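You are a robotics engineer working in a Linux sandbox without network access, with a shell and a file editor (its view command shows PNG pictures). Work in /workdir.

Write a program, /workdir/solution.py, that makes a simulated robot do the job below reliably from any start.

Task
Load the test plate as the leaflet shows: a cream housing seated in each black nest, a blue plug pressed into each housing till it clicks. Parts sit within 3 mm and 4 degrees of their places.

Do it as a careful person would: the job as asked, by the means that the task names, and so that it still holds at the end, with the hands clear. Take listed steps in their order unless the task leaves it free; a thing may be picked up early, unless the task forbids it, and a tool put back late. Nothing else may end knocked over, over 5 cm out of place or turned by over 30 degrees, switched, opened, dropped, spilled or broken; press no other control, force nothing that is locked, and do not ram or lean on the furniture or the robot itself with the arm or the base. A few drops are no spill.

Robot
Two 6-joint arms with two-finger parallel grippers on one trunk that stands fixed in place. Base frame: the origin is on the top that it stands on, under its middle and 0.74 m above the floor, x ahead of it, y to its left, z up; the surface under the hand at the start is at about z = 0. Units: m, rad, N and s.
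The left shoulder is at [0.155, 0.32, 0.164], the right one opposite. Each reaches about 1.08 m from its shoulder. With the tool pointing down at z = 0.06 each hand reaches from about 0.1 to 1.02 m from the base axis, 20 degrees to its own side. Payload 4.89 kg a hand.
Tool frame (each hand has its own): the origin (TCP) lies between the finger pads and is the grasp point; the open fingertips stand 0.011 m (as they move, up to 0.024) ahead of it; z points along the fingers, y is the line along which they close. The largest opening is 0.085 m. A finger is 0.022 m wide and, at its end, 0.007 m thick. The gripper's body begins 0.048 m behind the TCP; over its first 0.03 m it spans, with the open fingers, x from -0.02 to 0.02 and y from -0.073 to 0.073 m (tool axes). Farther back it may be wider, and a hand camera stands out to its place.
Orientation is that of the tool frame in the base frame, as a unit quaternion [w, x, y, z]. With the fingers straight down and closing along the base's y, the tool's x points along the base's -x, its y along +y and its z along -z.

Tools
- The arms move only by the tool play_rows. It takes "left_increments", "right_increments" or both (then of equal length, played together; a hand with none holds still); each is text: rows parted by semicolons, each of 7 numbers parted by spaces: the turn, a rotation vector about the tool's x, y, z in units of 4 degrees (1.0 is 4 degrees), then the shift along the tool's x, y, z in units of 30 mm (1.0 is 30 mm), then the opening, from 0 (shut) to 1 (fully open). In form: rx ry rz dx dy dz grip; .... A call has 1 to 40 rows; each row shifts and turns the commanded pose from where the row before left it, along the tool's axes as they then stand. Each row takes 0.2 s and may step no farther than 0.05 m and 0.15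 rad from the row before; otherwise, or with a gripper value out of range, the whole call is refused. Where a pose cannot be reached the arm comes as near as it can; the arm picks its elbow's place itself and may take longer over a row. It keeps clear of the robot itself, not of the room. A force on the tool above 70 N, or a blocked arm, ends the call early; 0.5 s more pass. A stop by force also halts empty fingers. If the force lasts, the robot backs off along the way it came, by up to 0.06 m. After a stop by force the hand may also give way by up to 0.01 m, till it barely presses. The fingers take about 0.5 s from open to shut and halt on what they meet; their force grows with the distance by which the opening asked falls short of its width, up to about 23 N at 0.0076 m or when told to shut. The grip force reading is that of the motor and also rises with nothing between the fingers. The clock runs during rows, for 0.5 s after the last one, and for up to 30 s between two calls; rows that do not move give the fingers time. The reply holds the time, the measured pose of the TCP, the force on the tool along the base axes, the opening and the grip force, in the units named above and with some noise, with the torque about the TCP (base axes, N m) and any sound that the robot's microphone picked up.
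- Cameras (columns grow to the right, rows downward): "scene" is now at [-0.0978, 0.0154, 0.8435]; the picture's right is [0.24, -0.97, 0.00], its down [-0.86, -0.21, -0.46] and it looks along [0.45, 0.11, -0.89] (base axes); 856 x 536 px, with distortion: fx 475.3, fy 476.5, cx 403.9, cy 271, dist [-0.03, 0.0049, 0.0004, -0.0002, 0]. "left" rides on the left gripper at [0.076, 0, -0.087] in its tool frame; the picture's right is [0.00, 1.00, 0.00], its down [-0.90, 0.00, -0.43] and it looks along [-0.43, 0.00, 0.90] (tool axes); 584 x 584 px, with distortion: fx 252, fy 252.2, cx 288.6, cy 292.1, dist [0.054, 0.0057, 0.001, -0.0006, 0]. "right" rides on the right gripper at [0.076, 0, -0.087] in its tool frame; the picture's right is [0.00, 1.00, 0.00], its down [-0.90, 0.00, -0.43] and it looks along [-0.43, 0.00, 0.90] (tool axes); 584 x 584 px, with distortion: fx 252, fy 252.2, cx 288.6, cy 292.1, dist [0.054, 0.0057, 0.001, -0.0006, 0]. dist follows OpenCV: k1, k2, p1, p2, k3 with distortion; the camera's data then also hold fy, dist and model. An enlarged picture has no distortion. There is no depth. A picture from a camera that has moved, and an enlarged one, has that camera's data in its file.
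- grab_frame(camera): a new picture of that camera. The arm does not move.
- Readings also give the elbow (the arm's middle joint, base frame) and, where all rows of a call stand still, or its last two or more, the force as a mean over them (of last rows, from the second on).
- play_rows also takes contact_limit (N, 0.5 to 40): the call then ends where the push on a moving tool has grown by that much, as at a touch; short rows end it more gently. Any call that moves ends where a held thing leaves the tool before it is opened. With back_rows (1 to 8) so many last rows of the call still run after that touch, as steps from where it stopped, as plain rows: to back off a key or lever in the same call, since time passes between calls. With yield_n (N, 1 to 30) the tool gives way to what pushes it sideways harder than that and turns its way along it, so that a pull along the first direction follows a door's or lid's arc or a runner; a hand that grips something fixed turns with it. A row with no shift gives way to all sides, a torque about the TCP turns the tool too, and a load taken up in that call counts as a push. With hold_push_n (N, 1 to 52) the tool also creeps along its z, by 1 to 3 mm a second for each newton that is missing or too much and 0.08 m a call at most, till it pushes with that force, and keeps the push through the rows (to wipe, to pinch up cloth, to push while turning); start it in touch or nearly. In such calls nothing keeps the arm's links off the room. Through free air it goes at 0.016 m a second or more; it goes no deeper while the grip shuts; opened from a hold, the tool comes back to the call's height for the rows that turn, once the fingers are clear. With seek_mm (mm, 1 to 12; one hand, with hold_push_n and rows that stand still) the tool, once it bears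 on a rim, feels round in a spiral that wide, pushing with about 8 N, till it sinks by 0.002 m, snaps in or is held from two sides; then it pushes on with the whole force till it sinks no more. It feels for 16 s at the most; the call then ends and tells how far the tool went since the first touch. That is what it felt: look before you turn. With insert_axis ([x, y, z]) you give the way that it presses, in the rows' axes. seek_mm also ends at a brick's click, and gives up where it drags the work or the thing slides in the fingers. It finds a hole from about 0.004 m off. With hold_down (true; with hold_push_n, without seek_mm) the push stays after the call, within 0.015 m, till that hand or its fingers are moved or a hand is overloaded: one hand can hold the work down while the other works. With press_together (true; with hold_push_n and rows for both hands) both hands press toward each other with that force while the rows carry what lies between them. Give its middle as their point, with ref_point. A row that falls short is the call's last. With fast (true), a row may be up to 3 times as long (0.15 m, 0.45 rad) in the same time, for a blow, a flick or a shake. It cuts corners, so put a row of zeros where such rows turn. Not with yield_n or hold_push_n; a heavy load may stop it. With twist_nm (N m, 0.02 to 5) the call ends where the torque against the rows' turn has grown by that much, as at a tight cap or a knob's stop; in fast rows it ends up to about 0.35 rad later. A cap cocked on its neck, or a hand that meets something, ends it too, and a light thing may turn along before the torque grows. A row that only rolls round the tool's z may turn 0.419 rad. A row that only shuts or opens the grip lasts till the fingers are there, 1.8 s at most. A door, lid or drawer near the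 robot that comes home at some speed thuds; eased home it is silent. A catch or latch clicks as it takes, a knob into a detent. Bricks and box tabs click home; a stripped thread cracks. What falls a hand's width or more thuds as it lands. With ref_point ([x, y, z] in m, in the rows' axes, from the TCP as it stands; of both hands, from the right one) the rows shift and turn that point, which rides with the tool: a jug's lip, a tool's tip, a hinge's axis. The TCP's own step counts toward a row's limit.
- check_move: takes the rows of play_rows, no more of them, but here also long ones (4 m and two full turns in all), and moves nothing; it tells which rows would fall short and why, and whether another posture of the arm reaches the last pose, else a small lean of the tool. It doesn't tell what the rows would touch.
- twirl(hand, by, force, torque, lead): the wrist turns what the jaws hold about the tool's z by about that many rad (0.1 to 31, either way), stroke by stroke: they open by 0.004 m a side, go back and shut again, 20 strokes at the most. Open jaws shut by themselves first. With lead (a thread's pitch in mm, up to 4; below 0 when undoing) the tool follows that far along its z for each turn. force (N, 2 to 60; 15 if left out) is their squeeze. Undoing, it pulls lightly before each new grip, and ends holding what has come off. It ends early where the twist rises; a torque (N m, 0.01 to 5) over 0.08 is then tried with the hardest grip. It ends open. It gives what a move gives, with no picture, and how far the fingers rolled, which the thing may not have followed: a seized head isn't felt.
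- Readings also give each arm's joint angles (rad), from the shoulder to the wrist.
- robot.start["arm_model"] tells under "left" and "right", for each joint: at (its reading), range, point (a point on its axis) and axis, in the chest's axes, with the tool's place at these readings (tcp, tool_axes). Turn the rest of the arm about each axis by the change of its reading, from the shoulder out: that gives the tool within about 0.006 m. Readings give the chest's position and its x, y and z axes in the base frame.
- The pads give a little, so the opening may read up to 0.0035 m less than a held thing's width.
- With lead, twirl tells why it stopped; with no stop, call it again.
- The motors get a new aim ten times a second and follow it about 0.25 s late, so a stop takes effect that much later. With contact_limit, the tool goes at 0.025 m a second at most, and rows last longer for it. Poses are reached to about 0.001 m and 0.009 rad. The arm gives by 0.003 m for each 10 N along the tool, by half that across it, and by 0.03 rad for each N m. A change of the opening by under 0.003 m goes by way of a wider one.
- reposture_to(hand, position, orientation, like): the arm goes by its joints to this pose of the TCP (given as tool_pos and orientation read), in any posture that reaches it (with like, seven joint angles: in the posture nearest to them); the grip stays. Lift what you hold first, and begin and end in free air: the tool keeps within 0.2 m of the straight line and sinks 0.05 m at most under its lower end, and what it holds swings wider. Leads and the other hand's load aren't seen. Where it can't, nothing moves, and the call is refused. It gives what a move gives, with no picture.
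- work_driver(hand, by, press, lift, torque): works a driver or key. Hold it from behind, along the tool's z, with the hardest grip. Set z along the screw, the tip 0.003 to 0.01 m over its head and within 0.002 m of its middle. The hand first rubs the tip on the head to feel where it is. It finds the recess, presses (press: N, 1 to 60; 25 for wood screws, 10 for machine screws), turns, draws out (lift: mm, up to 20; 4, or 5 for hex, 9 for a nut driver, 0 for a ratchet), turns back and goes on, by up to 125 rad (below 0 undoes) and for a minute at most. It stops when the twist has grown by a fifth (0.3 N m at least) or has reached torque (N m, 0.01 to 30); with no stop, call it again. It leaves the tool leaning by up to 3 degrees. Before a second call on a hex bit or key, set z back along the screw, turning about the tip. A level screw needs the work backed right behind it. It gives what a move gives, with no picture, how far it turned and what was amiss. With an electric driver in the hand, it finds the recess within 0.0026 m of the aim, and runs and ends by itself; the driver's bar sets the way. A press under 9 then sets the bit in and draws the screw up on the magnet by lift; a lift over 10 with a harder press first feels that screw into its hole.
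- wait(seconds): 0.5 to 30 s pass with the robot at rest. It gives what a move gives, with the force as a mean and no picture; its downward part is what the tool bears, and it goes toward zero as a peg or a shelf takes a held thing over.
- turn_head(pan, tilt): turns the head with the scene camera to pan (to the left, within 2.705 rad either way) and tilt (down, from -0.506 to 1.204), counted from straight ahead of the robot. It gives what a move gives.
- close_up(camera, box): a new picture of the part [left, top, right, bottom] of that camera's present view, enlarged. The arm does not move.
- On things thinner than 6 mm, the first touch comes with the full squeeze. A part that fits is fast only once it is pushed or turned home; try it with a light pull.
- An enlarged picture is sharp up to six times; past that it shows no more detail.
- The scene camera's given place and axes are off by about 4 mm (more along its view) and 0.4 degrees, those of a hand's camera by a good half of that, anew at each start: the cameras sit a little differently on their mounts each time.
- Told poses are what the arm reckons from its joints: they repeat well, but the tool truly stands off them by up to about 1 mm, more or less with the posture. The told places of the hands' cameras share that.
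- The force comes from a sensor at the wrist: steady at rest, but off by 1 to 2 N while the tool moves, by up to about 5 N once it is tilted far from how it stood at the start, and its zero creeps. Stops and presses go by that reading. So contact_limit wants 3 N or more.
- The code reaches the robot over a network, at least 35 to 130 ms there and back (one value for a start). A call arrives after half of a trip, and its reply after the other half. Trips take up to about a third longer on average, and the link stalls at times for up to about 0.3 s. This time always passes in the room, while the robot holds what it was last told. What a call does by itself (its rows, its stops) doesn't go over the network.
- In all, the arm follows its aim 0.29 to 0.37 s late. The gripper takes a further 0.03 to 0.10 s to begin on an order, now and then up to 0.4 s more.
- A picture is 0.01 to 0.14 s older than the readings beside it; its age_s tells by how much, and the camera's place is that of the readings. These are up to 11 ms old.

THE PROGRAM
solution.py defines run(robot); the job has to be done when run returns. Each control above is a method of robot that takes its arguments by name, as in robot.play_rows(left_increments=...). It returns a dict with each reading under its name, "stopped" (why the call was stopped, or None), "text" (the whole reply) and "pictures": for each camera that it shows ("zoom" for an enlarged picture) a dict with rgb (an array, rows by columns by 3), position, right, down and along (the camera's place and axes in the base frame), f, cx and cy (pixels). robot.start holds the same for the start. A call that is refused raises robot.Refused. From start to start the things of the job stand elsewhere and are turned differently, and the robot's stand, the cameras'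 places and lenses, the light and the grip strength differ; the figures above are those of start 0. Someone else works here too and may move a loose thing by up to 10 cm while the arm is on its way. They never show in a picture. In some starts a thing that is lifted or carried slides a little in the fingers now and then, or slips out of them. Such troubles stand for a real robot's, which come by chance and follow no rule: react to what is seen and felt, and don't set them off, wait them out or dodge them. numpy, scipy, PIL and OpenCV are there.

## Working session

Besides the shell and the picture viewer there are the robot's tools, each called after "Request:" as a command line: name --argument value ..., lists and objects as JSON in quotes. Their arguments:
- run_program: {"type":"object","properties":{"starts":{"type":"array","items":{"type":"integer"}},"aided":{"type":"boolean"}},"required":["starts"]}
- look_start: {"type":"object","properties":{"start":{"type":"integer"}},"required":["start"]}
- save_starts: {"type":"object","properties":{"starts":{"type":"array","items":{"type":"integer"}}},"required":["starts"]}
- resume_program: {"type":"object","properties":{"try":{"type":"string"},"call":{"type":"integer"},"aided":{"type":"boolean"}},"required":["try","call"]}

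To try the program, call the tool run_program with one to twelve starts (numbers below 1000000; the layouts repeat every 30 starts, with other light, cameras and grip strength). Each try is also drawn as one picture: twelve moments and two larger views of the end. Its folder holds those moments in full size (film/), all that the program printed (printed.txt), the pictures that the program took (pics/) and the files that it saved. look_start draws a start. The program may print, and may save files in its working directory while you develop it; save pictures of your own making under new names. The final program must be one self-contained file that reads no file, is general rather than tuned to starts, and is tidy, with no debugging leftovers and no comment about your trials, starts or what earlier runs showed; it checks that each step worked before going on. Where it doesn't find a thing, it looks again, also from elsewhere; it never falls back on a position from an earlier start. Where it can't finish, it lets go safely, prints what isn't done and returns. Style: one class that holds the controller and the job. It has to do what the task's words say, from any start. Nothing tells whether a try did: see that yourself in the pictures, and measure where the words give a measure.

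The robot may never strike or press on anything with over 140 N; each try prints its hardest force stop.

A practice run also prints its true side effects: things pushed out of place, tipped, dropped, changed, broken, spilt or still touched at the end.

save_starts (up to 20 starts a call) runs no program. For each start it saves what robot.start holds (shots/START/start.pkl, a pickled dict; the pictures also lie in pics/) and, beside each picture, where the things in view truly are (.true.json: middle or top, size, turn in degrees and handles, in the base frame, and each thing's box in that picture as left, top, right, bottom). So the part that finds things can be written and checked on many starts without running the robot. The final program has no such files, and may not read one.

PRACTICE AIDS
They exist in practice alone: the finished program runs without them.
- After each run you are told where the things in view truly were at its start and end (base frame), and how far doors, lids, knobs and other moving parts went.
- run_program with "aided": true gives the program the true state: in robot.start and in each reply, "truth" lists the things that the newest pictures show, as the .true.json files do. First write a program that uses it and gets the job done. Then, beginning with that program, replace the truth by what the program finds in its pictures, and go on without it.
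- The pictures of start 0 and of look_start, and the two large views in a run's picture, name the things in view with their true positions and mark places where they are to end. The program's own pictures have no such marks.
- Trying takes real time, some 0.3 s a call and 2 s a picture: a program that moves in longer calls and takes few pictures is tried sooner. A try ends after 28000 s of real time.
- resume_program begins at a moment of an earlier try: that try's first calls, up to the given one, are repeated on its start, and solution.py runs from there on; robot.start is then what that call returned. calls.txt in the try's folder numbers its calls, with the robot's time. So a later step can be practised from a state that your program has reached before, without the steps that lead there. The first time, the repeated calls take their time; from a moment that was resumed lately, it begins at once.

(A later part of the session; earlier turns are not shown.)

View /workdir/runs/002_start1/pics/000_scene.png

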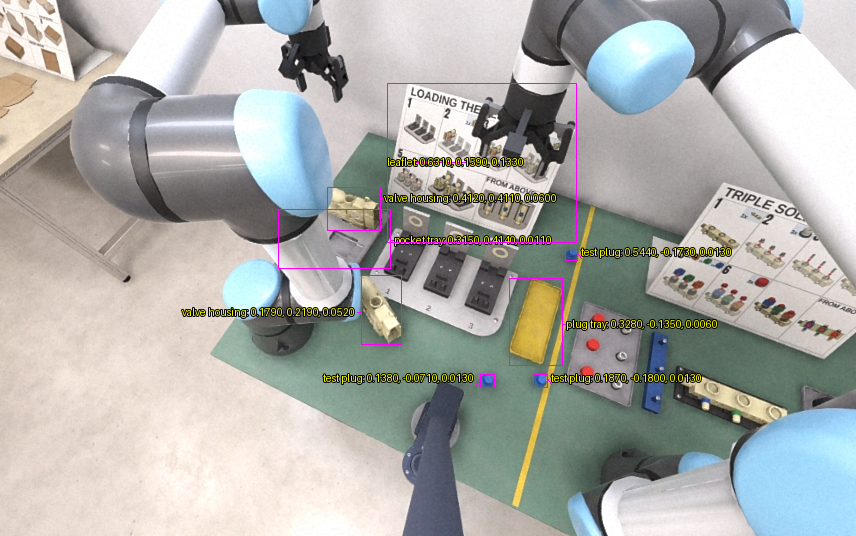

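```bash
cd /workdir; mkdir -p dev; cat > dev/mont.py <<'E'
import pickle,cv2,numpy as np,json
for g in range(5):
    ims=[]
    for s in range(g*6,g*6+6):
        d=pickle.load(open(f'shots/{s}/start.pkl','rb'))
        im=d['pictures']['scene']['rgb'][:,:,::-1].copy()
        cv2.putText(im,str(s),(10,40),0,1.3,(0,0,255),3)
        ims.append(im)
    cv2.imwrite(f'dev/m{g}.png',np.vstack([np.hstack(ims[i:i+2]) for i in (0,2,4)]))
for s in range(30):
    T={}
    for c in ('scene','left','right'):
        for t in json.load(open(f'shots/{s}/pics/000_{c}.true.json'))['things']:
            T[(t['name'],tuple(t['centre']))]=t
    d=pickle.load(open(f'shots/{s}/start.pkl','rb'))
    print('==',s,d['left_tool_pos'],d['right_tool_pos'],d['head pan, tilt'])
    for k in sorted(T):
        t=T[k]; print('   ',t['name'],t['centre'],t['yaw'],t['tilt'],t['foot_top_z'], t['size'] if 'hous' not in t['name'] and 'test plug' not in t['name'] else '')
E
python3 dev/mont.py
```

```text
== 0 [0.4056, 0.5612, 0.3282] [0.3831, 0.0648, 0.3896] [0.243, 1.093]
    leaflet [0.527, 0.042, 0.133] -90.0 0 [0.0, 0.265] [0.42, 0.193, 0.265]
    pocket tray [0.307, 0.365, 0.011] -91.0 0 [0.0, 0.022] [0.18, 0.296, 0.022]
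    test plug [0.103, 0.02, 0.013] 11.0 0 [0.0, 0.026] 
    test plug [0.158, -0.005, 0.013] 151.0 0 [0.0, 0.026] 
    test plug [0.361, -0.152, 0.017] -5.0 0 [0.004, 0.03] 
    valve housing [0.104, 0.216, 0.052] 8.0 0 [0.0, 0.104] 
    valve housing [0.307, 0.367, 0.06] -91.0 0 [0.007, 0.113] 
    valve housing [0.483, 0.418, 0.057] 0.0 7 [-0.003, 0.117] 
== 1 [0.5087, 0.5131, 0.311] [0.3852, 0.0491, 0.3983] [0.429, 1.07]
    leaflet [0.631, 0.159, 0.133] -89.0 0 [0.0, 0.265] [0.42, 0.193, 0.265]
    plug tray [0.328, -0.135, 0.006] -90.0 0 [0.0, 0.012] [0.08, 0.21, 0.012]
    pocket tray [0.315, 0.414, 0.011] -93.0 0 [0.0, 0.022] [0.18, 0.296, 0.022]
    test plug [0.138, -0.071, 0.013] 14.0 0 [0.0, 0.026] 
    test plug [0.187, -0.18, 0.013] -99.0 0 [0.0, 0.026] 
    test plug [0.544, -0.173, 0.013] 92.0 0 [0.0, 0.026] 
    valve housing [0.179, 0.219, 0.052] -123.0 0 [0.0, 0.104] 
    valve housing [0.218, 0.42, 0.06] -93.0 0 [0.007, 0.113] 
    valve housing [0.412, 0.411, 0.06] -93.0 0 [0.007, 0.113] 
== 2 [0.2074, 0.9192, 0.3907] [0.3854, 0.0518, 0.3687] [0.635, 1.0]
    diaphragm [0.248, 0.06, 0.012] 90.0 0 [0.004, 0.02] [0.021, 0.021, 0.016]
    diaphragm [0.318, 0.06, 0.012] 90.0 0 [0.004, 0.02] [0.021, 0.021, 0.016]
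    diaphragm [0.388, 0.06, 0.012] 90.0 0 [0.004, 0.02] [0.021, 0.021, 0.016]
    diaphragm tray [0.318, 0.095, 0.005] -90.0 0 [0.0, 0.01] [0.145, 0.215, 0.01]
    plunger [0.248, -0.02, 0.018] 90.0 0 [0.004, 0.032] [0.009, 0.009, 0.028]
    plunger [0.318, -0.02, 0.018] 90.0 0 [0.004, 0.032] [0.009, 0.009, 0.028]
    plunger [0.388, -0.02, 0.018] 90.0 0 [0.004, 0.032] [0.009, 0.009, 0.028]
    plunger holder [0.318, -0.02, 0.007] -90.0 0 [0.0, 0.014] [0.032, 0.19, 0.014]
    retaining cap [0.318, 0.127, 0.012] 90.0 0 [0.004, 0.019] [0.026, 0.026, 0.015]
    retaining cap [0.388, 0.127, 0.012] 90.0 0 [0.004, 0.019] [0.026, 0.026, 0.015]
    test plug [0.218, 0.363, 0.013] 145.0 0 [0.0, 0.026] 
    test plug [0.456, 0.344, 0.013] 148.0 0 [0.0, 0.026] 
    test plug [0.53, 0.29, 0.013] -88.0 0 [0.0, 0.026] 
    valve housing [0.13, 0.67, 0.057] -129.0 6 [-0.003, 0.116] 
    valve housing [0.284, 0.797, 0.06] -90.0 0 [0.007, 0.113] 
    valve housing [0.381, 0.798, 0.06] -90.0 0 [0.007, 0.113] 
== 3 [0.2698, 0.2785, 0.345] [0.3849, 0.0526, 0.3934] [0.286, 1.044]
    leaflet [0.632, 0.1, 0.133] -90.0 0 [0.0, 0.265] [0.42, 0.193, 0.265]
    pocket tray [0.364, 0.362, 0.011] -87.0 0 [0.0, 0.022] [0.18, 0.296, 0.022]
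    test plug [0.422, -0.217, 0.017] 88.0 2 [0.004, 0.031] 
    test plug [0.482, 0.097, 0.013] 58.0 0 [0.0, 0.026] 
    test plug [0.497, -0.021, 0.013] 167.0 0 [0.0, 0.026] 
    valve housing [0.162, 0.237, 0.052] 84.0 0 [0.0, 0.104] 
    valve housing [0.364, 0.364, 0.06] -87.0 0 [0.007, 0.113] 
    valve housing [0.461, 0.368, 0.06] -87.0 0 [0.007, 0.113] 
== 4 [0.3504, 0.8941, 0.3242] [0.3837, 0.0595, 0.3144] [0.859, 1.018]
    diaphragm [0.198, -0.09, 0.012] 90.0 0 [0.004, 0.02] [0.021, 0.021, 0.016]
    diaphragm [0.268, -0.09, 0.012] 90.0 0 [0.004, 0.02] [0.021, 0.021, 0.016]
    diaphragm [0.338, -0.09, 0.012] 90.0 0 [0.004, 0.02] [0.021, 0.021, 0.016]
    diaphragm tray [0.268, -0.055, 0.005] -90.0 0 [0.0, 0.01] [0.145, 0.215, 0.01]
    plug tray [0.278, 0.115, 0.006] -90.0 0 [0.0, 0.012] [0.08, 0.21, 0.012]
    plunger [0.268, -0.17, 0.018] 90.0 0 [0.004, 0.032] [0.009, 0.009, 0.028]
    plunger [0.338, -0.17, 0.018] 90.0 0 [0.004, 0.032] [0.009, 0.009, 0.028]
    retaining cap [0.198, -0.023, 0.012] 90.0 0 [0.004, 0.019] [0.026, 0.026, 0.015]
    retaining cap [0.268, -0.023, 0.012] 90.0 0 [0.004, 0.019] [0.026, 0.026, 0.015]
    retaining cap [0.338, -0.023, 0.012] 90.0 0 [0.004, 0.019] [0.026, 0.026, 0.015]
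    test plug [0.133, 0.26, 0.013] -57.0 0 [0.0, 0.026] 
    test plug [0.396, 0.245, 0.013] 67.0 0 [0.0, 0.026] 
    test plug [0.492, 0.17, 0.013] 53.0 0 [0.0, 0.026] 
    valve housing [0.048, 0.69, 0.057] -132.0 6 [-0.002, 0.115] 
    valve housing [0.229, 0.657, 0.06] -96.0 0 [0.007, 0.113] 
    valve housing [0.326, 0.648, 0.06] -96.0 0 [0.007, 0.113] 
== 5 [0.2073, 0.9198, 0.3153] [0.4658, 0.0903, 0.335] [0.607, 1.052]
    diaphragm [0.318, -0.04, 0.012] 90.0 0 [0.004, 0.02] [0.021, 0.021, 0.016]
    diaphragm [0.388, -0.04, 0.012] 90.0 0 [0.004, 0.02] [0.021, 0.021, 0.016]
    diaphragm tray [0.318, -0.005, 0.005] -90.0 0 [0.0, 0.01] [0.145, 0.215, 0.01]
    plug tray [0.328, 0.165, 0.006] -90.0 0 [0.0, 0.012] [0.08, 0.21, 0.012]
    plunger [0.318, -0.12, 0.018] 90.0 0 [0.004, 0.032] [0.009, 0.009, 0.028]
    plunger [0.388, -0.12, 0.018] 90.0 0 [0.004, 0.032] [0.009, 0.009, 0.028]
    pocket tray [0.323, 0.69, 0.011] -85.0 0 [0.0, 0.022] [0.18, 0.296, 0.022]
    retaining cap [0.248, 0.027, 0.012] 90.0 0 [0.004, 0.019] [0.026, 0.026, 0.015]
    retaining cap [0.318, 0.027, 0.012] 90.0 0 [0.004, 0.019] [0.026, 0.026, 0.015]
    retaining cap [0.388, 0.027, 0.012] 90.0 0 [0.004, 0.019] [0.026, 0.026, 0.015]
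    test plug [0.204, 0.369, 0.013] 55.0 0 [0.0, 0.026] 
    test plug [0.301, 0.103, 0.013] 16.0 0 [0.0, 0.026] 
    test plug [0.513, 0.161, 0.013] 78.0 0 [0.0, 0.026] 
    valve housing [0.226, 0.683, 0.06] -85.0 0 [0.007, 0.113] 
    valve housing [0.322, 0.692, 0.06] -85.0 0 [0.007, 0.113] 
    valve housing [0.419, 0.701, 0.06] -85.0 0 [0.007, 0.113] 
== 6 [0.2074, 0.9172, 0.404] [0.3877, 0.0231, 0.383] [1.021, 1.037]
    diaphragm [0.248, -0.04, 0.012] 90.0 0 [0.004, 0.02] [0.021, 0.021, 0.016]
    diaphragm [0.318, -0.04, 0.012] 90.0 0 [0.004, 0.02] [0.021, 0.021, 0.016]
    diaphragm [0.388, -0.04, 0.012] 90.0 0 [0.004, 0.02] [0.021, 0.021, 0.016]
    diaphragm tray [0.318, -0.005, 0.005] -90.0 0 [0.0, 0.01] [0.145, 0.215, 0.01]
    plunger [0.318, -0.12, 0.018] 90.0 0 [0.004, 0.032] [0.009, 0.009, 0.028]
    plunger [0.388, -0.12, 0.018] 90.0 0 [0.004, 0.032] [0.009, 0.009, 0.028]
    plunger holder [0.318, -0.12, 0.007] -90.0 0 [0.0, 0.014] [0.032, 0.19, 0.014]
    retaining cap [0.248, 0.027, 0.012] 90.0 0 [0.004, 0.019] [0.026, 0.026, 0.015]
    retaining cap [0.318, 0.027, 0.012] 90.0 0 [0.004, 0.019] [0.026, 0.026, 0.015]
    retaining cap [0.388, 0.027, 0.012] 90.0 0 [0.004, 0.019] [0.026, 0.026, 0.015]
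    test plug [0.145, 0.258, 0.013] 59.0 0 [0.0, 0.026] 
    test plug [0.441, 0.335, 0.015] -125.0 11 [-0.002, 0.031] 
    test plug [0.489, 0.234, 0.013] -124.0 0 [0.0, 0.026] 
    valve housing [0.167, 0.558, 0.051] -36.0 11 [-0.014, 0.116] 
    valve housing [0.221, 0.727, 0.06] -89.0 0 [0.007, 0.113] 
    valve housing [0.415, 0.729, 0.06] -89.0 0 [0.007, 0.113] 
== 7 [0.5129, 0.2822, 0.3112] [0.5613, 0.0094, 0.3114] [0.368, 1.086]
    leaflet [0.568, 0.238, 0.133] -86.0 0 [0.0, 0.265] [0.42, 0.193, 0.265]
    plug tray [0.394, -0.127, 0.006] -63.0 0 [0.0, 0.012] [0.08, 0.21, 0.012]
    pocket tray [0.284, 0.424, 0.011] -87.0 0 [0.0, 0.022] [0.18, 0.296, 0.022]
    test plug [0.162, 0.062, 0.013] -128.0 0 [0.0, 0.026] 
    test plug [0.19, -0.093, 0.013] -42.0 0 [0.0, 0.026] 
    test plug [0.401, -0.128, 0.017] 154.0 0 [0.004, 0.03] 
    valve housing [0.135, 0.212, 0.052] -82.0 0 [0.0, 0.104] 
    valve housing [0.284, 0.426, 0.06] -87.0 0 [0.007, 0.113] 
    valve housing [0.38, 0.432, 0.06] -87.0 0 [0.007, 0.113] 
== 8 [0.2259, 0.3158, 0.4041] [0.5597, 0.0363, 0.304] [0.213, 1.11]
    leaflet [0.632, 0.15, 0.133] -90.0 0 [0.0, 0.265] [0.42, 0.193, 0.265]
    plug tray [0.345, -0.128, 0.006] -107.0 0 [0.0, 0.012] [0.08, 0.21, 0.012]
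    pocket tray [0.335, 0.415, 0.011] -90.0 0 [0.0, 0.022] [0.18, 0.296, 0.022]
    test plug [0.141, 0.084, 0.013] 174.0 0 [0.0, 0.026] 
    test plug [0.31, -0.13, 0.017] 110.0 0 [0.004, 0.03] 
    test plug [0.48, 0.125, 0.013] -27.0 0 [0.0, 0.026] 
    valve housing [0.187, 0.283, 0.056] -97.0 5 [-0.002, 0.115] 
    valve housing [0.335, 0.417, 0.06] -90.0 0 [0.007, 0.113] 
    valve housing [0.432, 0.417, 0.06] -90.0 0 [0.007, 0.113] 
== 9 [0.6533, 0.2818, 0.2721] [0.6536, -0.282, 0.2719] [0.363, 1.08]
    diaphragm [0.318, -0.34, 0.012] 90.0 0 [0.004, 0.02] [0.021, 0.021, 0.016]
    diaphragm [0.388, -0.34, 0.012] 90.0 0 [0.004, 0.02] [0.021, 0.021, 0.016]
    diaphragm tray [0.318, -0.305, 0.005] -90.0 0 [0.0, 0.01] [0.145, 0.215, 0.01]
    leaflet [0.612, -0.585, 0.133] -90.0 0 [0.0, 0.265] [0.42, 0.193, 0.265]
    leaflet [0.626, 0.142, 0.133] -89.0 0 [0.0, 0.265] [0.42, 0.193, 0.265]
    plunger [0.318, -0.42, 0.018] 90.0 0 [0.004, 0.032] [0.009, 0.009, 0.028]
    plunger [0.388, -0.42, 0.018] 90.0 0 [0.004, 0.032] [0.009, 0.009, 0.028]
    pocket tray [0.359, 0.407, 0.011] -88.0 0 [0.0, 0.022] [0.18, 0.296, 0.022]
    retaining cap [0.318, -0.273, 0.012] 90.0 0 [0.004, 0.019] [0.026, 0.026, 0.015]
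    retaining cap [0.388, -0.273, 0.012] 90.0 0 [0.004, 0.019] [0.026, 0.026, 0.015]
    test plug [0.213, 0.01, 0.013] -164.0 0 [0.0, 0.026] 
    test plug [0.244, -0.069, 0.013] -140.0 0 [0.0, 0.026] 
    test plug [0.443, 0.081, 0.013] -64.0 0 [0.0, 0.026] 
    valve housing [0.123, 0.26, 0.052] -105.0 0 [0.0, 0.104] 
    valve housing [0.359, 0.408, 0.06] -88.0 0 [0.007, 0.113] 
    valve housing [0.456, 0.411, 0.06] -88.0 0 [0.007, 0.113] 
== 10 [0.6536, 0.2817, 0.2722] [0.3869, 0.0319, 0.3602] [0.257, 1.122]
    leaflet [0.599, 0.07, 0.133] -82.0 0 [0.0, 0.265] [0.42, 0.193, 0.265]
    plug tray [0.349, -0.105, 0.006] -86.0 0 [0.0, 0.012] [0.08, 0.21, 0.012]
    pocket tray [0.355, 0.418, 0.011] -89.0 0 [0.0, 0.022] [0.18, 0.296, 0.022]
    test plug [0.077, 0.056, 0.013] -12.0 0 [0.0, 0.026] 
    test plug [0.125, -0.117, 0.013] 8.0 0 [0.0, 0.026] 
    test plug [0.332, -0.132, 0.017] -154.0 1 [0.004, 0.031] 
    valve housing [0.189, 0.332, 0.057] -139.0 6 [-0.002, 0.117] 
    valve housing [0.355, 0.419, 0.06] -89.0 0 [0.007, 0.113] 
    valve housing [0.452, 0.421, 0.06] -89.0 0 [0.007, 0.113] 
== 11 [0.2068, 0.9237, 0.3447] [0.3856, 0.0451, 0.4047] [0.805, 0.948]
    diaphragm [0.318, -0.04, 0.012] 90.0 0 [0.004, 0.02] [0.021, 0.021, 0.016]
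    diaphragm [0.388, -0.04, 0.012] 90.0 0 [0.004, 0.02] [0.021, 0.021, 0.016]
    diaphragm tray [0.318, -0.005, 0.005] -90.0 0 [0.0, 0.01] [0.145, 0.215, 0.01]
    plug tray [0.328, 0.165, 0.006] -90.0 0 [0.0, 0.012] [0.08, 0.21, 0.012]
    plunger [0.318, -0.12, 0.018] 90.0 0 [0.004, 0.032] [0.009, 0.009, 0.028]
    plunger [0.388, -0.12, 0.018] 90.0 0 [0.004, 0.032] [0.009, 0.009, 0.028]
    pocket tray [0.342, 0.726, 0.011] -89.0 0 [0.0, 0.022] [0.18, 0.296, 0.022]
    retaining cap [0.248, 0.027, 0.012] 90.0 0 [0.004, 0.019] [0.026, 0.026, 0.015]
    retaining cap [0.318, 0.027, 0.012] 90.0 0 [0.004, 0.019] [0.026, 0.026, 0.015]
    retaining cap [0.388, 0.027, 0.012] 90.0 0 [0.004, 0.019] [0.026, 0.026, 0.015]
    test plug [0.043, 0.304, 0.013] -173.0 0 [0.0, 0.026] 
    test plug [0.169, 0.287, 0.013] -142.0 0 [0.0, 0.026] 
    test plug [0.2, 0.135, 0.013] 154.0 0 [0.0, 0.026] 
    valve housing [0.166, 0.596, 0.052] -3.0 0 [0.0, 0.104] 
    valve housing [0.342, 0.727, 0.06] -89.0 0 [0.007, 0.113] 
    valve housing [0.439, 0.729, 0.06] -89.0 0 [0.007, 0.113] 
== 12 [0.437, 0.486, 0.3517] [0.3883, 0.0135, 0.354] [0.611, 1.124]
    diaphragm tray [0.318, -0.255, 0.005] -90.0 0 [0.0, 0.01] [0.145, 0.215, 0.01]
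    leaflet [0.622, 0.143, 0.133] -88.0 0 [0.0, 0.265] [0.42, 0.193, 0.265]
    plug tray [0.328, -0.085, 0.006] -90.0 0 [0.0, 0.012] [0.08, 0.21, 0.012]
    pocket tray [0.342, 0.438, 0.011] -92.0 0 [0.0, 0.022] [0.18, 0.296, 0.022]
    retaining cap [0.248, -0.223, 0.012] 90.0 0 [0.004, 0.019] [0.026, 0.026, 0.015]
    retaining cap [0.318, -0.223, 0.012] 90.0 0 [0.004, 0.019] [0.026, 0.026, 0.015]
    retaining cap [0.388, -0.223, 0.012] 90.0 0 [0.004, 0.019] [0.026, 0.026, 0.015]
    test plug [0.191, -0.103, 0.013] -1.0 0 [0.0, 0.026] 
    test plug [0.208, 0.068, 0.013] 99.0 0 [0.0, 0.026] 
    test plug [0.479, -0.002, 0.013] 91.0 0 [0.0, 0.026] 
    valve housing [0.181, 0.176, 0.052] 158.0 0 [0.0, 0.104] 
    valve housing [0.342, 0.44, 0.06] -92.0 0 [0.007, 0.113] 
    valve housing [0.439, 0.437, 0.06] -92.0 0 [0.007, 0.113] 
== 13 [0.2937, 0.2542, 0.3814] [0.6535, -0.2816, 0.2727] [0.068, 1.129]
    diaphragm [0.318, -0.39, 0.012] 90.0 0 [0.004, 0.02] [0.021, 0.021, 0.016]
    diaphragm [0.388, -0.39, 0.012] 90.0 0 [0.004, 0.02] [0.021, 0.021, 0.016]
    diaphragm tray [0.318, -0.355, 0.005] -90.0 0 [0.0, 0.01] [0.145, 0.215, 0.01]
    leaflet [0.612, -0.635, 0.133] -90.0 0 [0.0, 0.265] [0.42, 0.193, 0.265]
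    leaflet [0.623, 0.113, 0.133] -90.0 0 [0.0, 0.265] [0.42, 0.193, 0.265]
    plug tray [0.328, -0.185, 0.006] -90.0 0 [0.0, 0.012] [0.08, 0.21, 0.012]
    plunger [0.388, -0.47, 0.018] 90.0 0 [0.004, 0.032] [0.009, 0.009, 0.028]
    pocket tray [0.383, 0.36, 0.011] -103.0 0 [0.0, 0.022] [0.18, 0.296, 0.022]
    retaining cap [0.318, -0.323, 0.012] 90.0 0 [0.004, 0.019] [0.026, 0.026, 0.015]
    retaining cap [0.388, -0.323, 0.012] 90.0 0 [0.004, 0.019] [0.026, 0.026, 0.015]
    test plug [0.148, -0.195, 0.013] -109.0 0 [0.0, 0.026] 
    test plug [0.163, -0.122, 0.013] -19.0 0 [0.0, 0.026] 
    test plug [0.489, -0.088, 0.013] -98.0 0 [0.0, 0.026] 
    valve housing [0.128, 0.275, 0.051] 18.0 11 [-0.014, 0.116] 
    valve housing [0.389, 0.366, 0.06] -103.0 0 [0.007, 0.113] 
    valve housing [0.482, 0.341, 0.06] -102.0 0 [0.007, 0.113] 
== 14 [0.1494, 0.7926, 0.3478] [0.3871, 0.0319, 0.3232] [0.899, 1.061]
    diaphragm [0.268, -0.09, 0.012] 90.0 0 [0.004, 0.02] [0.021, 0.021, 0.016]
    diaphragm [0.338, -0.09, 0.012] 90.0 0 [0.004, 0.02] [0.021, 0.021, 0.016]
    diaphragm tray [0.268, -0.055, 0.005] -90.0 0 [0.0, 0.01] [0.145, 0.215, 0.01]
    plug tray [0.278, 0.115, 0.006] -90.0 0 [0.0, 0.012] [0.08, 0.21, 0.012]
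    plunger [0.268, -0.17, 0.018] 90.0 0 [0.004, 0.032] [0.009, 0.009, 0.028]
    plunger [0.338, -0.17, 0.018] 90.0 0 [0.004, 0.032] [0.009, 0.009, 0.028]
    pocket tray [0.188, 0.648, 0.011] -97.0 0 [0.0, 0.022] [0.18, 0.296, 0.022]
    retaining cap [0.198, -0.023, 0.012] 90.0 0 [0.004, 0.019] [0.026, 0.026, 0.015]
    retaining cap [0.268, -0.023, 0.012] 90.0 0 [0.004, 0.019] [0.026, 0.026, 0.015]
    retaining cap [0.338, -0.023, 0.012] 90.0 0 [0.004, 0.019] [0.026, 0.026, 0.015]
    test plug [0.079, 0.198, 0.013] -147.0 0 [0.0, 0.026] 
    test plug [0.417, 0.32, 0.013] -74.0 0 [0.0, 0.026] 
    test plug [0.447, 0.053, 0.013] -21.0 0 [0.0, 0.026] 
    valve housing [0.092, 0.661, 0.06] -97.0 0 [0.007, 0.113] 
    valve housing [0.188, 0.65, 0.06] -97.0 0 [0.007, 0.113] 
    valve housing [0.408, 0.432, 0.052] 91.0 0 [0.0, 0.104] 
== 15 [0.4101, 0.5711, 0.3209] [0.3861, 0.0437, 0.3602] [0.932, 0.967]
    diaphragm [0.268, -0.09, 0.012] 90.0 0 [0.004, 0.02] [0.021, 0.021, 0.016]
    diaphragm [0.338, -0.09, 0.012] 90.0 0 [0.004, 0.02] [0.021, 0.021, 0.016]
    diaphragm tray [0.268, -0.055, 0.005] -90.0 0 [0.0, 0.01] [0.145, 0.215, 0.01]
    leaflet [0.576, 0.395, 0.133] -91.0 0 [0.0, 0.265] [0.42, 0.193, 0.265]
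    plug tray [0.278, 0.115, 0.006] -90.0 0 [0.0, 0.012] [0.08, 0.21, 0.012]
    plunger [0.338, -0.17, 0.018] 90.0 0 [0.004, 0.032] [0.009, 0.009, 0.028]
    pocket tray [0.257, 0.648, 0.011] -86.0 0 [0.0, 0.022] [0.18, 0.296, 0.022]
    retaining cap [0.198, -0.023, 0.012] 90.0 0 [0.004, 0.019] [0.026, 0.026, 0.015]
    retaining cap [0.268, -0.023, 0.012] 90.0 0 [0.004, 0.019] [0.026, 0.026, 0.015]
    retaining cap [0.338, -0.023, 0.012] 90.0 0 [0.004, 0.019] [0.026, 0.026, 0.015]
    test plug [0.071, 0.201, 0.013] -25.0 0 [0.0, 0.026] 
    test plug [0.091, 0.134, 0.013] 60.0 0 [0.0, 0.026] 
    test plug [0.431, 0.165, 0.013] 106.0 0 [0.0, 0.026] 
    valve housing [0.16, 0.643, 0.06] -86.0 0 [0.007, 0.113] 
    valve housing [0.412, 0.369, 0.052] -83.0 0 [0.0, 0.104] 
    valve housing [0.534, 0.706, 0.052] 32.0 0 [0.0, 0.104] 
== 16 [0.6534, 0.2818, 0.2727] [0.5131, -0.2821, 0.2719] [0.225, 1.031]
    diaphragm [0.318, -0.29, 0.012] 90.0 0 [0.004, 0.02] [0.021, 0.021, 0.016]
    diaphragm [0.388, -0.29, 0.012] 90.0 0 [0.004, 0.02] [0.021, 0.021, 0.016]
    diaphragm tray [0.318, -0.255, 0.005] -90.0 0 [0.0, 0.01] [0.145, 0.215, 0.01]
    leaflet [0.612, -0.535, 0.133] -90.0 0 [0.0, 0.265] [0.42, 0.193, 0.265]
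    leaflet [0.63, 0.194, 0.133] -90.0 0 [0.0, 0.265] [0.42, 0.193, 0.265]
    plunger [0.318, -0.37, 0.018] 90.0 0 [0.004, 0.032] [0.009, 0.009, 0.028]
    plunger [0.388, -0.37, 0.018] 90.0 0 [0.004, 0.032] [0.009, 0.009, 0.028]
    plunger holder [0.318, -0.37, 0.007] -90.0 0 [0.0, 0.014] [0.032, 0.19, 0.014]
    retaining cap [0.318, -0.223, 0.012] 90.0 0 [0.004, 0.019] [0.026, 0.026, 0.015]
    retaining cap [0.388, -0.223, 0.012] 90.0 0 [0.004, 0.019] [0.026, 0.026, 0.015]
    test plug [0.123, 0.041, 0.013] 37.0 0 [0.0, 0.026] 
    test plug [0.371, -0.108, 0.017] -174.0 1 [0.004, 0.031] 
    test plug [0.471, 0.213, 0.013] 130.0 0 [0.0, 0.026] 
    valve housing [0.193, 0.29, 0.052] -168.0 0 [0.0, 0.104] 
    valve housing [0.348, 0.467, 0.06] -86.0 0 [0.007, 0.113] 
    valve housing [0.445, 0.474, 0.06] -86.0 0 [0.007, 0.113] 
== 17 [0.2065, 0.9255, 0.3229] [0.5613, 0.0097, 0.3324] [1.063, 1.016]
    diaphragm [0.318, -0.04, 0.012] 90.0 0 [0.004, 0.02] [0.021, 0.021, 0.016]
    diaphragm [0.388, -0.04, 0.012] 90.0 0 [0.004, 0.02] [0.021, 0.021, 0.016]
    diaphragm tray [0.318, -0.005, 0.005] -90.0 0 [0.0, 0.01] [0.145, 0.215, 0.01]
    leaflet [0.612, -0.285, 0.133] -90.0 0 [0.0, 0.265] [0.42, 0.193, 0.265]
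    plunger [0.318, -0.12, 0.018] 90.0 0 [0.004, 0.032] [0.009, 0.009, 0.028]
    plunger [0.388, -0.12, 0.018] 90.0 0 [0.004, 0.032] [0.009, 0.009, 0.028]
    plunger holder [0.318, -0.12, 0.007] -90.0 0 [0.0, 0.014] [0.032, 0.19, 0.014]
    pocket tray [0.348, 0.712, 0.011] -85.0 0 [0.0, 0.022] [0.18, 0.296, 0.022]
    retaining cap [0.318, 0.027, 0.012] 90.0 0 [0.004, 0.019] [0.026, 0.026, 0.015]
    retaining cap [0.388, 0.027, 0.012] 90.0 0 [0.004, 0.019] [0.026, 0.026, 0.015]
    test plug [0.099, 0.246, 0.013] -69.0 0 [0.0, 0.026] 
    test plug [0.212, 0.419, 0.013] 19.0 0 [0.0, 0.026] 
    test plug [0.454, 0.393, 0.013] -10.0 0 [0.0, 0.026] 
    valve housing [0.168, 0.633, 0.057] 179.0 6 [-0.003, 0.116] 
    valve housing [0.348, 0.714, 0.06] -85.0 0 [0.007, 0.113] 
    valve housing [0.444, 0.722, 0.06] -85.0 0 [0.007, 0.113] 
== 18 [0.4026, 0.4962, 0.3528] [0.4667, 0.0869, 0.3559] [0.33, 1.101]
    leaflet [0.607, 0.042, 0.133] -83.0 0 [0.0, 0.265] [0.42, 0.193, 0.265]
    plug tray [0.328, -0.135, 0.006] -90.0 0 [0.0, 0.012] [0.08, 0.21, 0.012]
    pocket tray [0.356, 0.413, 0.011] -91.0 0 [0.0, 0.022] [0.18, 0.296, 0.022]
    test plug [0.108, 0.002, 0.013] -40.0 0 [0.0, 0.026] 
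    test plug [0.147, -0.127, 0.013] -7.0 0 [0.0, 0.026] 
    test plug [0.195, -0.051, 0.013] 9.0 0 [0.0, 0.026] 
    valve housing [0.153, 0.168, 0.052] -113.0 0 [0.0, 0.104] 
    valve housing [0.356, 0.414, 0.06] -91.0 0 [0.007, 0.113] 
    valve housing [0.453, 0.412, 0.06] -91.0 0 [0.007, 0.113] 
== 19 [0.3563, 0.5095, 0.3942] [0.3853, 0.0494, 0.3635] [0.785, 0.944]
    diaphragm [0.248, -0.04, 0.012] 90.0 0 [0.004, 0.02] [0.021, 0.021, 0.016]
    diaphragm [0.318, -0.04, 0.012] 90.0 0 [0.004, 0.02] [0.021, 0.021, 0.016]
    diaphragm [0.388, -0.04, 0.012] 90.0 0 [0.004, 0.02] [0.021, 0.021, 0.016]
    diaphragm tray [0.318, -0.005, 0.005] -90.0 0 [0.0, 0.01] [0.145, 0.215, 0.01]
    leaflet [0.593, 0.525, 0.133] -93.0 0 [0.0, 0.265] [0.42, 0.193, 0.265]
    plug tray [0.328, 0.165, 0.006] -90.0 0 [0.0, 0.012] [0.08, 0.21, 0.012]
    plunger [0.388, -0.12, 0.018] 90.0 0 [0.004, 0.032] [0.009, 0.009, 0.028]
    retaining cap [0.248, 0.027, 0.012] 90.0 0 [0.004, 0.019] [0.026, 0.026, 0.015]
    retaining cap [0.318, 0.027, 0.012] 90.0 0 [0.004, 0.019] [0.026, 0.026, 0.015]
    retaining cap [0.388, 0.027, 0.012] 90.0 0 [0.004, 0.019] [0.026, 0.026, 0.015]
    test plug [0.208, 0.27, 0.013] 77.0 0 [0.0, 0.026] 
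    test plug [0.33, 0.226, 0.015] -120.0 11 [-0.002, 0.031] 
    test plug [0.492, 0.23, 0.013] -101.0 0 [0.0, 0.026] 
    valve housing [0.208, 0.702, 0.06] -91.0 0 [0.007, 0.113] 
    valve housing [0.305, 0.7, 0.06] -91.0 0 [0.007, 0.113] 
    valve housing [0.402, 0.698, 0.06] -91.0 0 [0.007, 0.113] 
== 20 [0.5174, 0.603, 0.3649] [0.5611, -0.0138, 0.309] [0.152, 1.117]
    leaflet [0.632, 0.1, 0.133] -90.0 0 [0.0, 0.265] [0.42, 0.193, 0.265]
    plug tray [0.393, -0.17, 0.006] -90.0 0 [0.0, 0.012] [0.08, 0.21, 0.012]
    test plug [0.245, -0.157, 0.013] -49.0 0 [0.0, 0.026] 
    test plug [0.385, -0.175, 0.017] -157.0 0 [0.004, 0.03] 
    test plug [0.463, -0.118, 0.015] -54.0 13 [-0.002, 0.032] 
    valve housing [0.158, 0.228, 0.051] -11.0 11 [-0.014, 0.116] 
    valve housing [0.404, 0.379, 0.06] -90.0 0 [0.007, 0.113] 
    valve housing [0.48, 0.173, 0.052] 82.0 0 [0.0, 0.104] 
== 21 [0.5496, 0.4294, 0.3214] [0.5579, -0.0621, 0.3514] [0.173, 1.117]
    leaflet [0.633, 0.143, 0.133] -90.0 0 [0.0, 0.265] [0.42, 0.193, 0.265]
    plug tray [0.296, -0.16, 0.006] -87.0 0 [0.0, 0.012] [0.08, 0.21, 0.012]
    pocket tray [0.332, 0.399, 0.011] -88.0 0 [0.0, 0.022] [0.18, 0.296, 0.022]
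    retaining cap [0.388, -0.273, 0.012] 90.0 0 [0.004, 0.019] [0.026, 0.026, 0.015]
    test plug [0.102, 0.015, 0.013] 156.0 0 [0.0, 0.026] 
    test plug [0.231, -0.188, 0.017] 101.0 1 [0.004, 0.031] 
    test plug [0.481, -0.015, 0.013] -42.0 0 [0.0, 0.026] 
    valve housing [0.332, 0.401, 0.06] -88.0 0 [0.007, 0.113] 
    valve housing [0.429, 0.404, 0.06] -88.0 0 [0.007, 0.113] 
    valve housing [0.477, 0.207, 0.052] 76.0 0 [0.0, 0.104] 
== 22 [0.3509, 0.8954, 0.3408] [0.3864, 0.0386, 0.3763] [0.827, 1.145]
    diaphragm [0.198, -0.09, 0.012] 90.0 0 [0.004, 0.02] [0.021, 0.021, 0.016]
    diaphragm [0.268, -0.09, 0.012] 90.0 0 [0.004, 0.02] [0.021, 0.021, 0.016]
    diaphragm [0.338, -0.09, 0.012] 90.0 0 [0.004, 0.02] [0.021, 0.021, 0.016]
    diaphragm tray [0.268, -0.055, 0.005] -90.0 0 [0.0, 0.01] [0.145, 0.215, 0.01]
    plug tray [0.278, 0.115, 0.006] -90.0 0 [0.0, 0.012] [0.08, 0.21, 0.012]
    plunger [0.268, -0.17, 0.018] 90.0 0 [0.004, 0.032] [0.009, 0.009, 0.028]
    plunger [0.338, -0.17, 0.018] 90.0 0 [0.004, 0.032] [0.009, 0.009, 0.028]
    retaining cap [0.198, -0.023, 0.012] 90.0 0 [0.004, 0.019] [0.026, 0.026, 0.015]
    retaining cap [0.268, -0.023, 0.012] 90.0 0 [0.004, 0.019] [0.026, 0.026, 0.015]
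    retaining cap [0.338, -0.023, 0.012] 90.0 0 [0.004, 0.019] [0.026, 0.026, 0.015]
    test plug [0.116, 0.261, 0.013] 8.0 0 [0.0, 0.026] 
    test plug [0.121, 0.139, 0.013] -38.0 0 [0.0, 0.026] 
    test plug [0.405, 0.392, 0.013] -114.0 0 [0.0, 0.026] 
    valve housing [0.108, 0.637, 0.06] -81.0 0 [0.007, 0.113] 
    valve housing [0.203, 0.652, 0.06] -81.0 0 [0.007, 0.113] 
    valve housing [0.299, 0.667, 0.06] -81.0 0 [0.007, 0.113] 
== 23 [0.2969, 0.2504, 0.3438] [0.6542, -0.2825, 0.2721] [0.375, 1.141]
    diaphragm [0.318, -0.34, 0.012] 90.0 0 [0.004, 0.02] [0.021, 0.021, 0.016]
    diaphragm [0.388, -0.34, 0.012] 90.0 0 [0.004, 0.02] [0.021, 0.021, 0.016]
    diaphragm tray [0.318, -0.305, 0.005] -90.0 0 [0.0, 0.01] [0.145, 0.215, 0.01]
    leaflet [0.612, -0.585, 0.133] -90.0 0 [0.0, 0.265] [0.42, 0.193, 0.265]
    leaflet [0.623, 0.086, 0.133] -93.0 0 [0.0, 0.265] [0.42, 0.193, 0.265]
    plunger [0.318, -0.42, 0.018] 90.0 0 [0.004, 0.032] [0.009, 0.009, 0.028]
    plunger [0.388, -0.42, 0.018] 90.0 0 [0.004, 0.032] [0.009, 0.009, 0.028]
    pocket tray [0.29, 0.423, 0.011] -94.0 0 [0.0, 0.022] [0.18, 0.296, 0.022]
    retaining cap [0.318, -0.273, 0.012] 90.0 0 [0.004, 0.019] [0.026, 0.026, 0.015]
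    retaining cap [0.388, -0.273, 0.012] 90.0 0 [0.004, 0.019] [0.026, 0.026, 0.015]
    test plug [0.074, -0.05, 0.013] 37.0 0 [0.0, 0.026] 
    test plug [0.446, 0.042, 0.013] -53.0 0 [0.0, 0.026] 
    test plug [0.482, -0.174, 0.013] 154.0 0 [0.0, 0.026] 
    valve housing [0.13, 0.186, 0.052] 93.0 0 [0.0, 0.104] 
    valve housing [0.29, 0.425, 0.06] -94.0 0 [0.007, 0.113] 
    valve housing [0.387, 0.418, 0.06] -94.0 0 [0.007, 0.113] 
== 24 [0.4292, 0.5942, 0.3324] [0.3876, 0.015, 0.3814] [0.267, 1.115]
    leaflet [0.629, 0.104, 0.133] -89.0 0 [0.0, 0.265] [0.42, 0.193, 0.265]
    plug tray [0.328, -0.185, 0.006] -90.0 0 [0.0, 0.012] [0.08, 0.21, 0.012]
    pocket tray [0.339, 0.358, 0.011] -95.0 0 [0.0, 0.022] [0.18, 0.296, 0.022]
    test plug [0.127, -0.002, 0.013] -46.0 0 [0.0, 0.026] 
    test plug [0.171, -0.063, 0.013] 8.0 0 [0.0, 0.026] 
    test plug [0.482, -0.15, 0.013] 131.0 0 [0.0, 0.026] 
    valve housing [0.083, 0.148, 0.052] -85.0 0 [0.0, 0.104] 
    valve housing [0.34, 0.36, 0.06] -95.0 0 [0.007, 0.113] 
    valve housing [0.436, 0.352, 0.06] -95.0 0 [0.007, 0.113] 
== 25 [0.2068, 0.9224, 0.3817] [0.3847, 0.0554, 0.3047] [0.674, 0.967]
    diaphragm [0.248, -0.04, 0.012] 90.0 0 [0.004, 0.02] [0.021, 0.021, 0.016]
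    diaphragm [0.318, -0.04, 0.012] 90.0 0 [0.004, 0.02] [0.021, 0.021, 0.016]
    diaphragm [0.388, -0.04, 0.012] 90.0 0 [0.004, 0.02] [0.021, 0.021, 0.016]
    diaphragm tray [0.318, -0.005, 0.005] -90.0 0 [0.0, 0.01] [0.145, 0.215, 0.01]
    plug tray [0.328, 0.165, 0.006] -90.0 0 [0.0, 0.012] [0.08, 0.21, 0.012]
    plunger [0.318, -0.12, 0.018] 90.0 0 [0.004, 0.032] [0.009, 0.009, 0.028]
    plunger [0.388, -0.12, 0.018] 90.0 0 [0.004, 0.032] [0.009, 0.009, 0.028]
    retaining cap [0.248, 0.027, 0.012] 90.0 0 [0.004, 0.019] [0.026, 0.026, 0.015]
    retaining cap [0.318, 0.027, 0.012] 90.0 0 [0.004, 0.019] [0.026, 0.026, 0.015]
    retaining cap [0.388, 0.027, 0.012] 90.0 0 [0.004, 0.019] [0.026, 0.026, 0.015]
    test plug [0.161, 0.338, 0.013] 11.0 0 [0.0, 0.026] 
    test plug [0.196, 0.26, 0.013] -36.0 0 [0.0, 0.026] 
    test plug [0.448, 0.401, 0.013] 169.0 0 [0.0, 0.026] 
    valve housing [0.113, 0.654, 0.057] -136.0 6 [-0.002, 0.115] 
    valve housing [0.305, 0.717, 0.06] -97.0 0 [0.007, 0.113] 
    valve housing [0.401, 0.706, 0.06] -97.0 0 [0.007, 0.113] 
== 26 [0.4346, 0.4516, 0.3785] [0.4739, 0.0235, 0.3907] [0.393, 1.094]
    leaflet [0.632, 0.15, 0.133] -90.0 0 [0.0, 0.265] [0.42, 0.193, 0.265]
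    plug tray [0.328, -0.135, 0.006] -90.0 0 [0.0, 0.012] [0.08, 0.21, 0.012]
    pocket tray [0.353, 0.418, 0.011] -90.0 0 [0.0, 0.022] [0.18, 0.296, 0.022]
    test plug [0.14, 0.07, 0.013] 106.0 0 [0.0, 0.026] 
    test plug [0.441, 0.048, 0.015] 176.0 11 [-0.001, 0.03] 
    test plug [0.507, -0.147, 0.013] -49.0 0 [0.0, 0.026] 
    valve housing [0.2, 0.24, 0.052] -94.0 0 [0.0, 0.104] 
    valve housing [0.256, 0.42, 0.06] -90.0 0 [0.007, 0.113] 
    valve housing [0.353, 0.42, 0.06] -90.0 0 [0.007, 0.113] 
== 27 [0.244, 0.3018, 0.4] [0.387, 0.0331, 0.3605] [0.204, 1.121]
    leaflet [0.615, 0.065, 0.133] -85.0 0 [0.0, 0.265] [0.42, 0.193, 0.265]
    plug tray [0.371, -0.148, 0.006] -84.0 0 [0.0, 0.012] [0.08, 0.21, 0.012]
    pocket tray [0.365, 0.413, 0.011] -85.0 0 [0.0, 0.022] [0.18, 0.296, 0.022]
    test plug [0.098, -0.088, 0.013] 25.0 0 [0.0, 0.026] 
    test plug [0.324, -0.099, 0.015] 39.0 13 [-0.002, 0.032] 
    test plug [0.345, -0.169, 0.017] 136.0 0 [0.004, 0.03] 
    valve housing [0.192, 0.217, 0.052] 99.0 0 [0.0, 0.104] 
    valve housing [0.365, 0.414, 0.06] -85.0 0 [0.007, 0.113] 
    valve housing [0.461, 0.423, 0.06] -85.0 0 [0.007, 0.113] 
== 28 [0.208, 0.9147, 0.3245] [0.4739, 0.0262, 0.3916] [1.096, 0.995]
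    diaphragm [0.318, 0.06, 0.012] 90.0 0 [0.004, 0.02] [0.021, 0.021, 0.016]
    diaphragm [0.388, 0.06, 0.012] 90.0 0 [0.004, 0.02] [0.021, 0.021, 0.016]
    diaphragm tray [0.318, 0.095, 0.005] -90.0 0 [0.0, 0.01] [0.145, 0.215, 0.01]
    leaflet [0.612, -0.185, 0.133] -90.0 0 [0.0, 0.265] [0.42, 0.193, 0.265]
    plunger [0.248, -0.02, 0.018] 90.0 0 [0.004, 0.032] [0.009, 0.009, 0.028]
    plunger [0.318, -0.02, 0.018] 90.0 0 [0.004, 0.032] [0.009, 0.009, 0.028]
    plunger [0.388, -0.02, 0.018] 90.0 0 [0.004, 0.032] [0.009, 0.009, 0.028]
    plunger holder [0.318, -0.02, 0.007] -90.0 0 [0.0, 0.014] [0.032, 0.19, 0.014]
    pocket tray [0.254, 0.794, 0.011] -92.0 0 [0.0, 0.022] [0.18, 0.296, 0.022]
    retaining cap [0.318, 0.127, 0.012] 90.0 0 [0.004, 0.019] [0.026, 0.026, 0.015]
    retaining cap [0.388, 0.127, 0.012] 90.0 0 [0.004, 0.019] [0.026, 0.026, 0.015]
    test plug [0.449, 0.38, 0.013] -67.0 0 [0.0, 0.026] 
    test plug [0.476, 0.518, 0.013] -166.0 0 [0.0, 0.026] 
    valve housing [0.071, 0.723, 0.057] 170.0 6 [-0.002, 0.115] 
    valve housing [0.254, 0.796, 0.06] -92.0 0 [0.007, 0.113] 
    valve housing [0.351, 0.793, 0.06] -92.0 0 [0.007, 0.113] 
== 29 [0.2062, 0.9242, 0.326] [0.3855, 0.0446, 0.3298] [0.771, 0.92]
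    diaphragm [0.248, 0.06, 0.012] 90.0 0 [0.004, 0.02] [0.021, 0.021, 0.016]
    diaphragm [0.318, 0.06, 0.012] 90.0 0 [0.004, 0.02] [0.021, 0.021, 0.016]
    diaphragm [0.388, 0.06, 0.012] 90.0 0 [0.004, 0.02] [0.021, 0.021, 0.016]
    diaphragm tray [0.318, 0.095, 0.005] -90.0 0 [0.0, 0.01] [0.145, 0.215, 0.01]
    plunger [0.248, -0.02, 0.018] 90.0 0 [0.004, 0.032] [0.009, 0.009, 0.028]
    plunger [0.318, -0.02, 0.018] 90.0 0 [0.004, 0.032] [0.009, 0.009, 0.028]
    plunger [0.388, -0.02, 0.018] 90.0 0 [0.004, 0.032] [0.009, 0.009, 0.028]
    plunger holder [0.318, -0.02, 0.007] -90.0 0 [0.0, 0.014] [0.032, 0.19, 0.014]
    retaining cap [0.318, 0.127, 0.012] 90.0 0 [0.004, 0.019] [0.026, 0.026, 0.015]
    retaining cap [0.388, 0.127, 0.012] 90.0 0 [0.004, 0.019] [0.026, 0.026, 0.015]
    test plug [0.148, 0.518, 0.013] -99.0 0 [0.0, 0.026] 
    test plug [0.441, 0.489, 0.015] -68.0 11 [-0.002, 0.031] 
    test plug [0.528, 0.357, 0.013] -44.0 0 [0.0, 0.026] 
    valve housing [0.141, 0.809, 0.057] -125.0 6 [-0.001, 0.114] 
    valve housing [0.327, 0.815, 0.06] -95.0 0 [0.007, 0.113] 
    valve housing [0.424, 0.807, 0.06] -95.0 0 [0.007, 0.113] 
```

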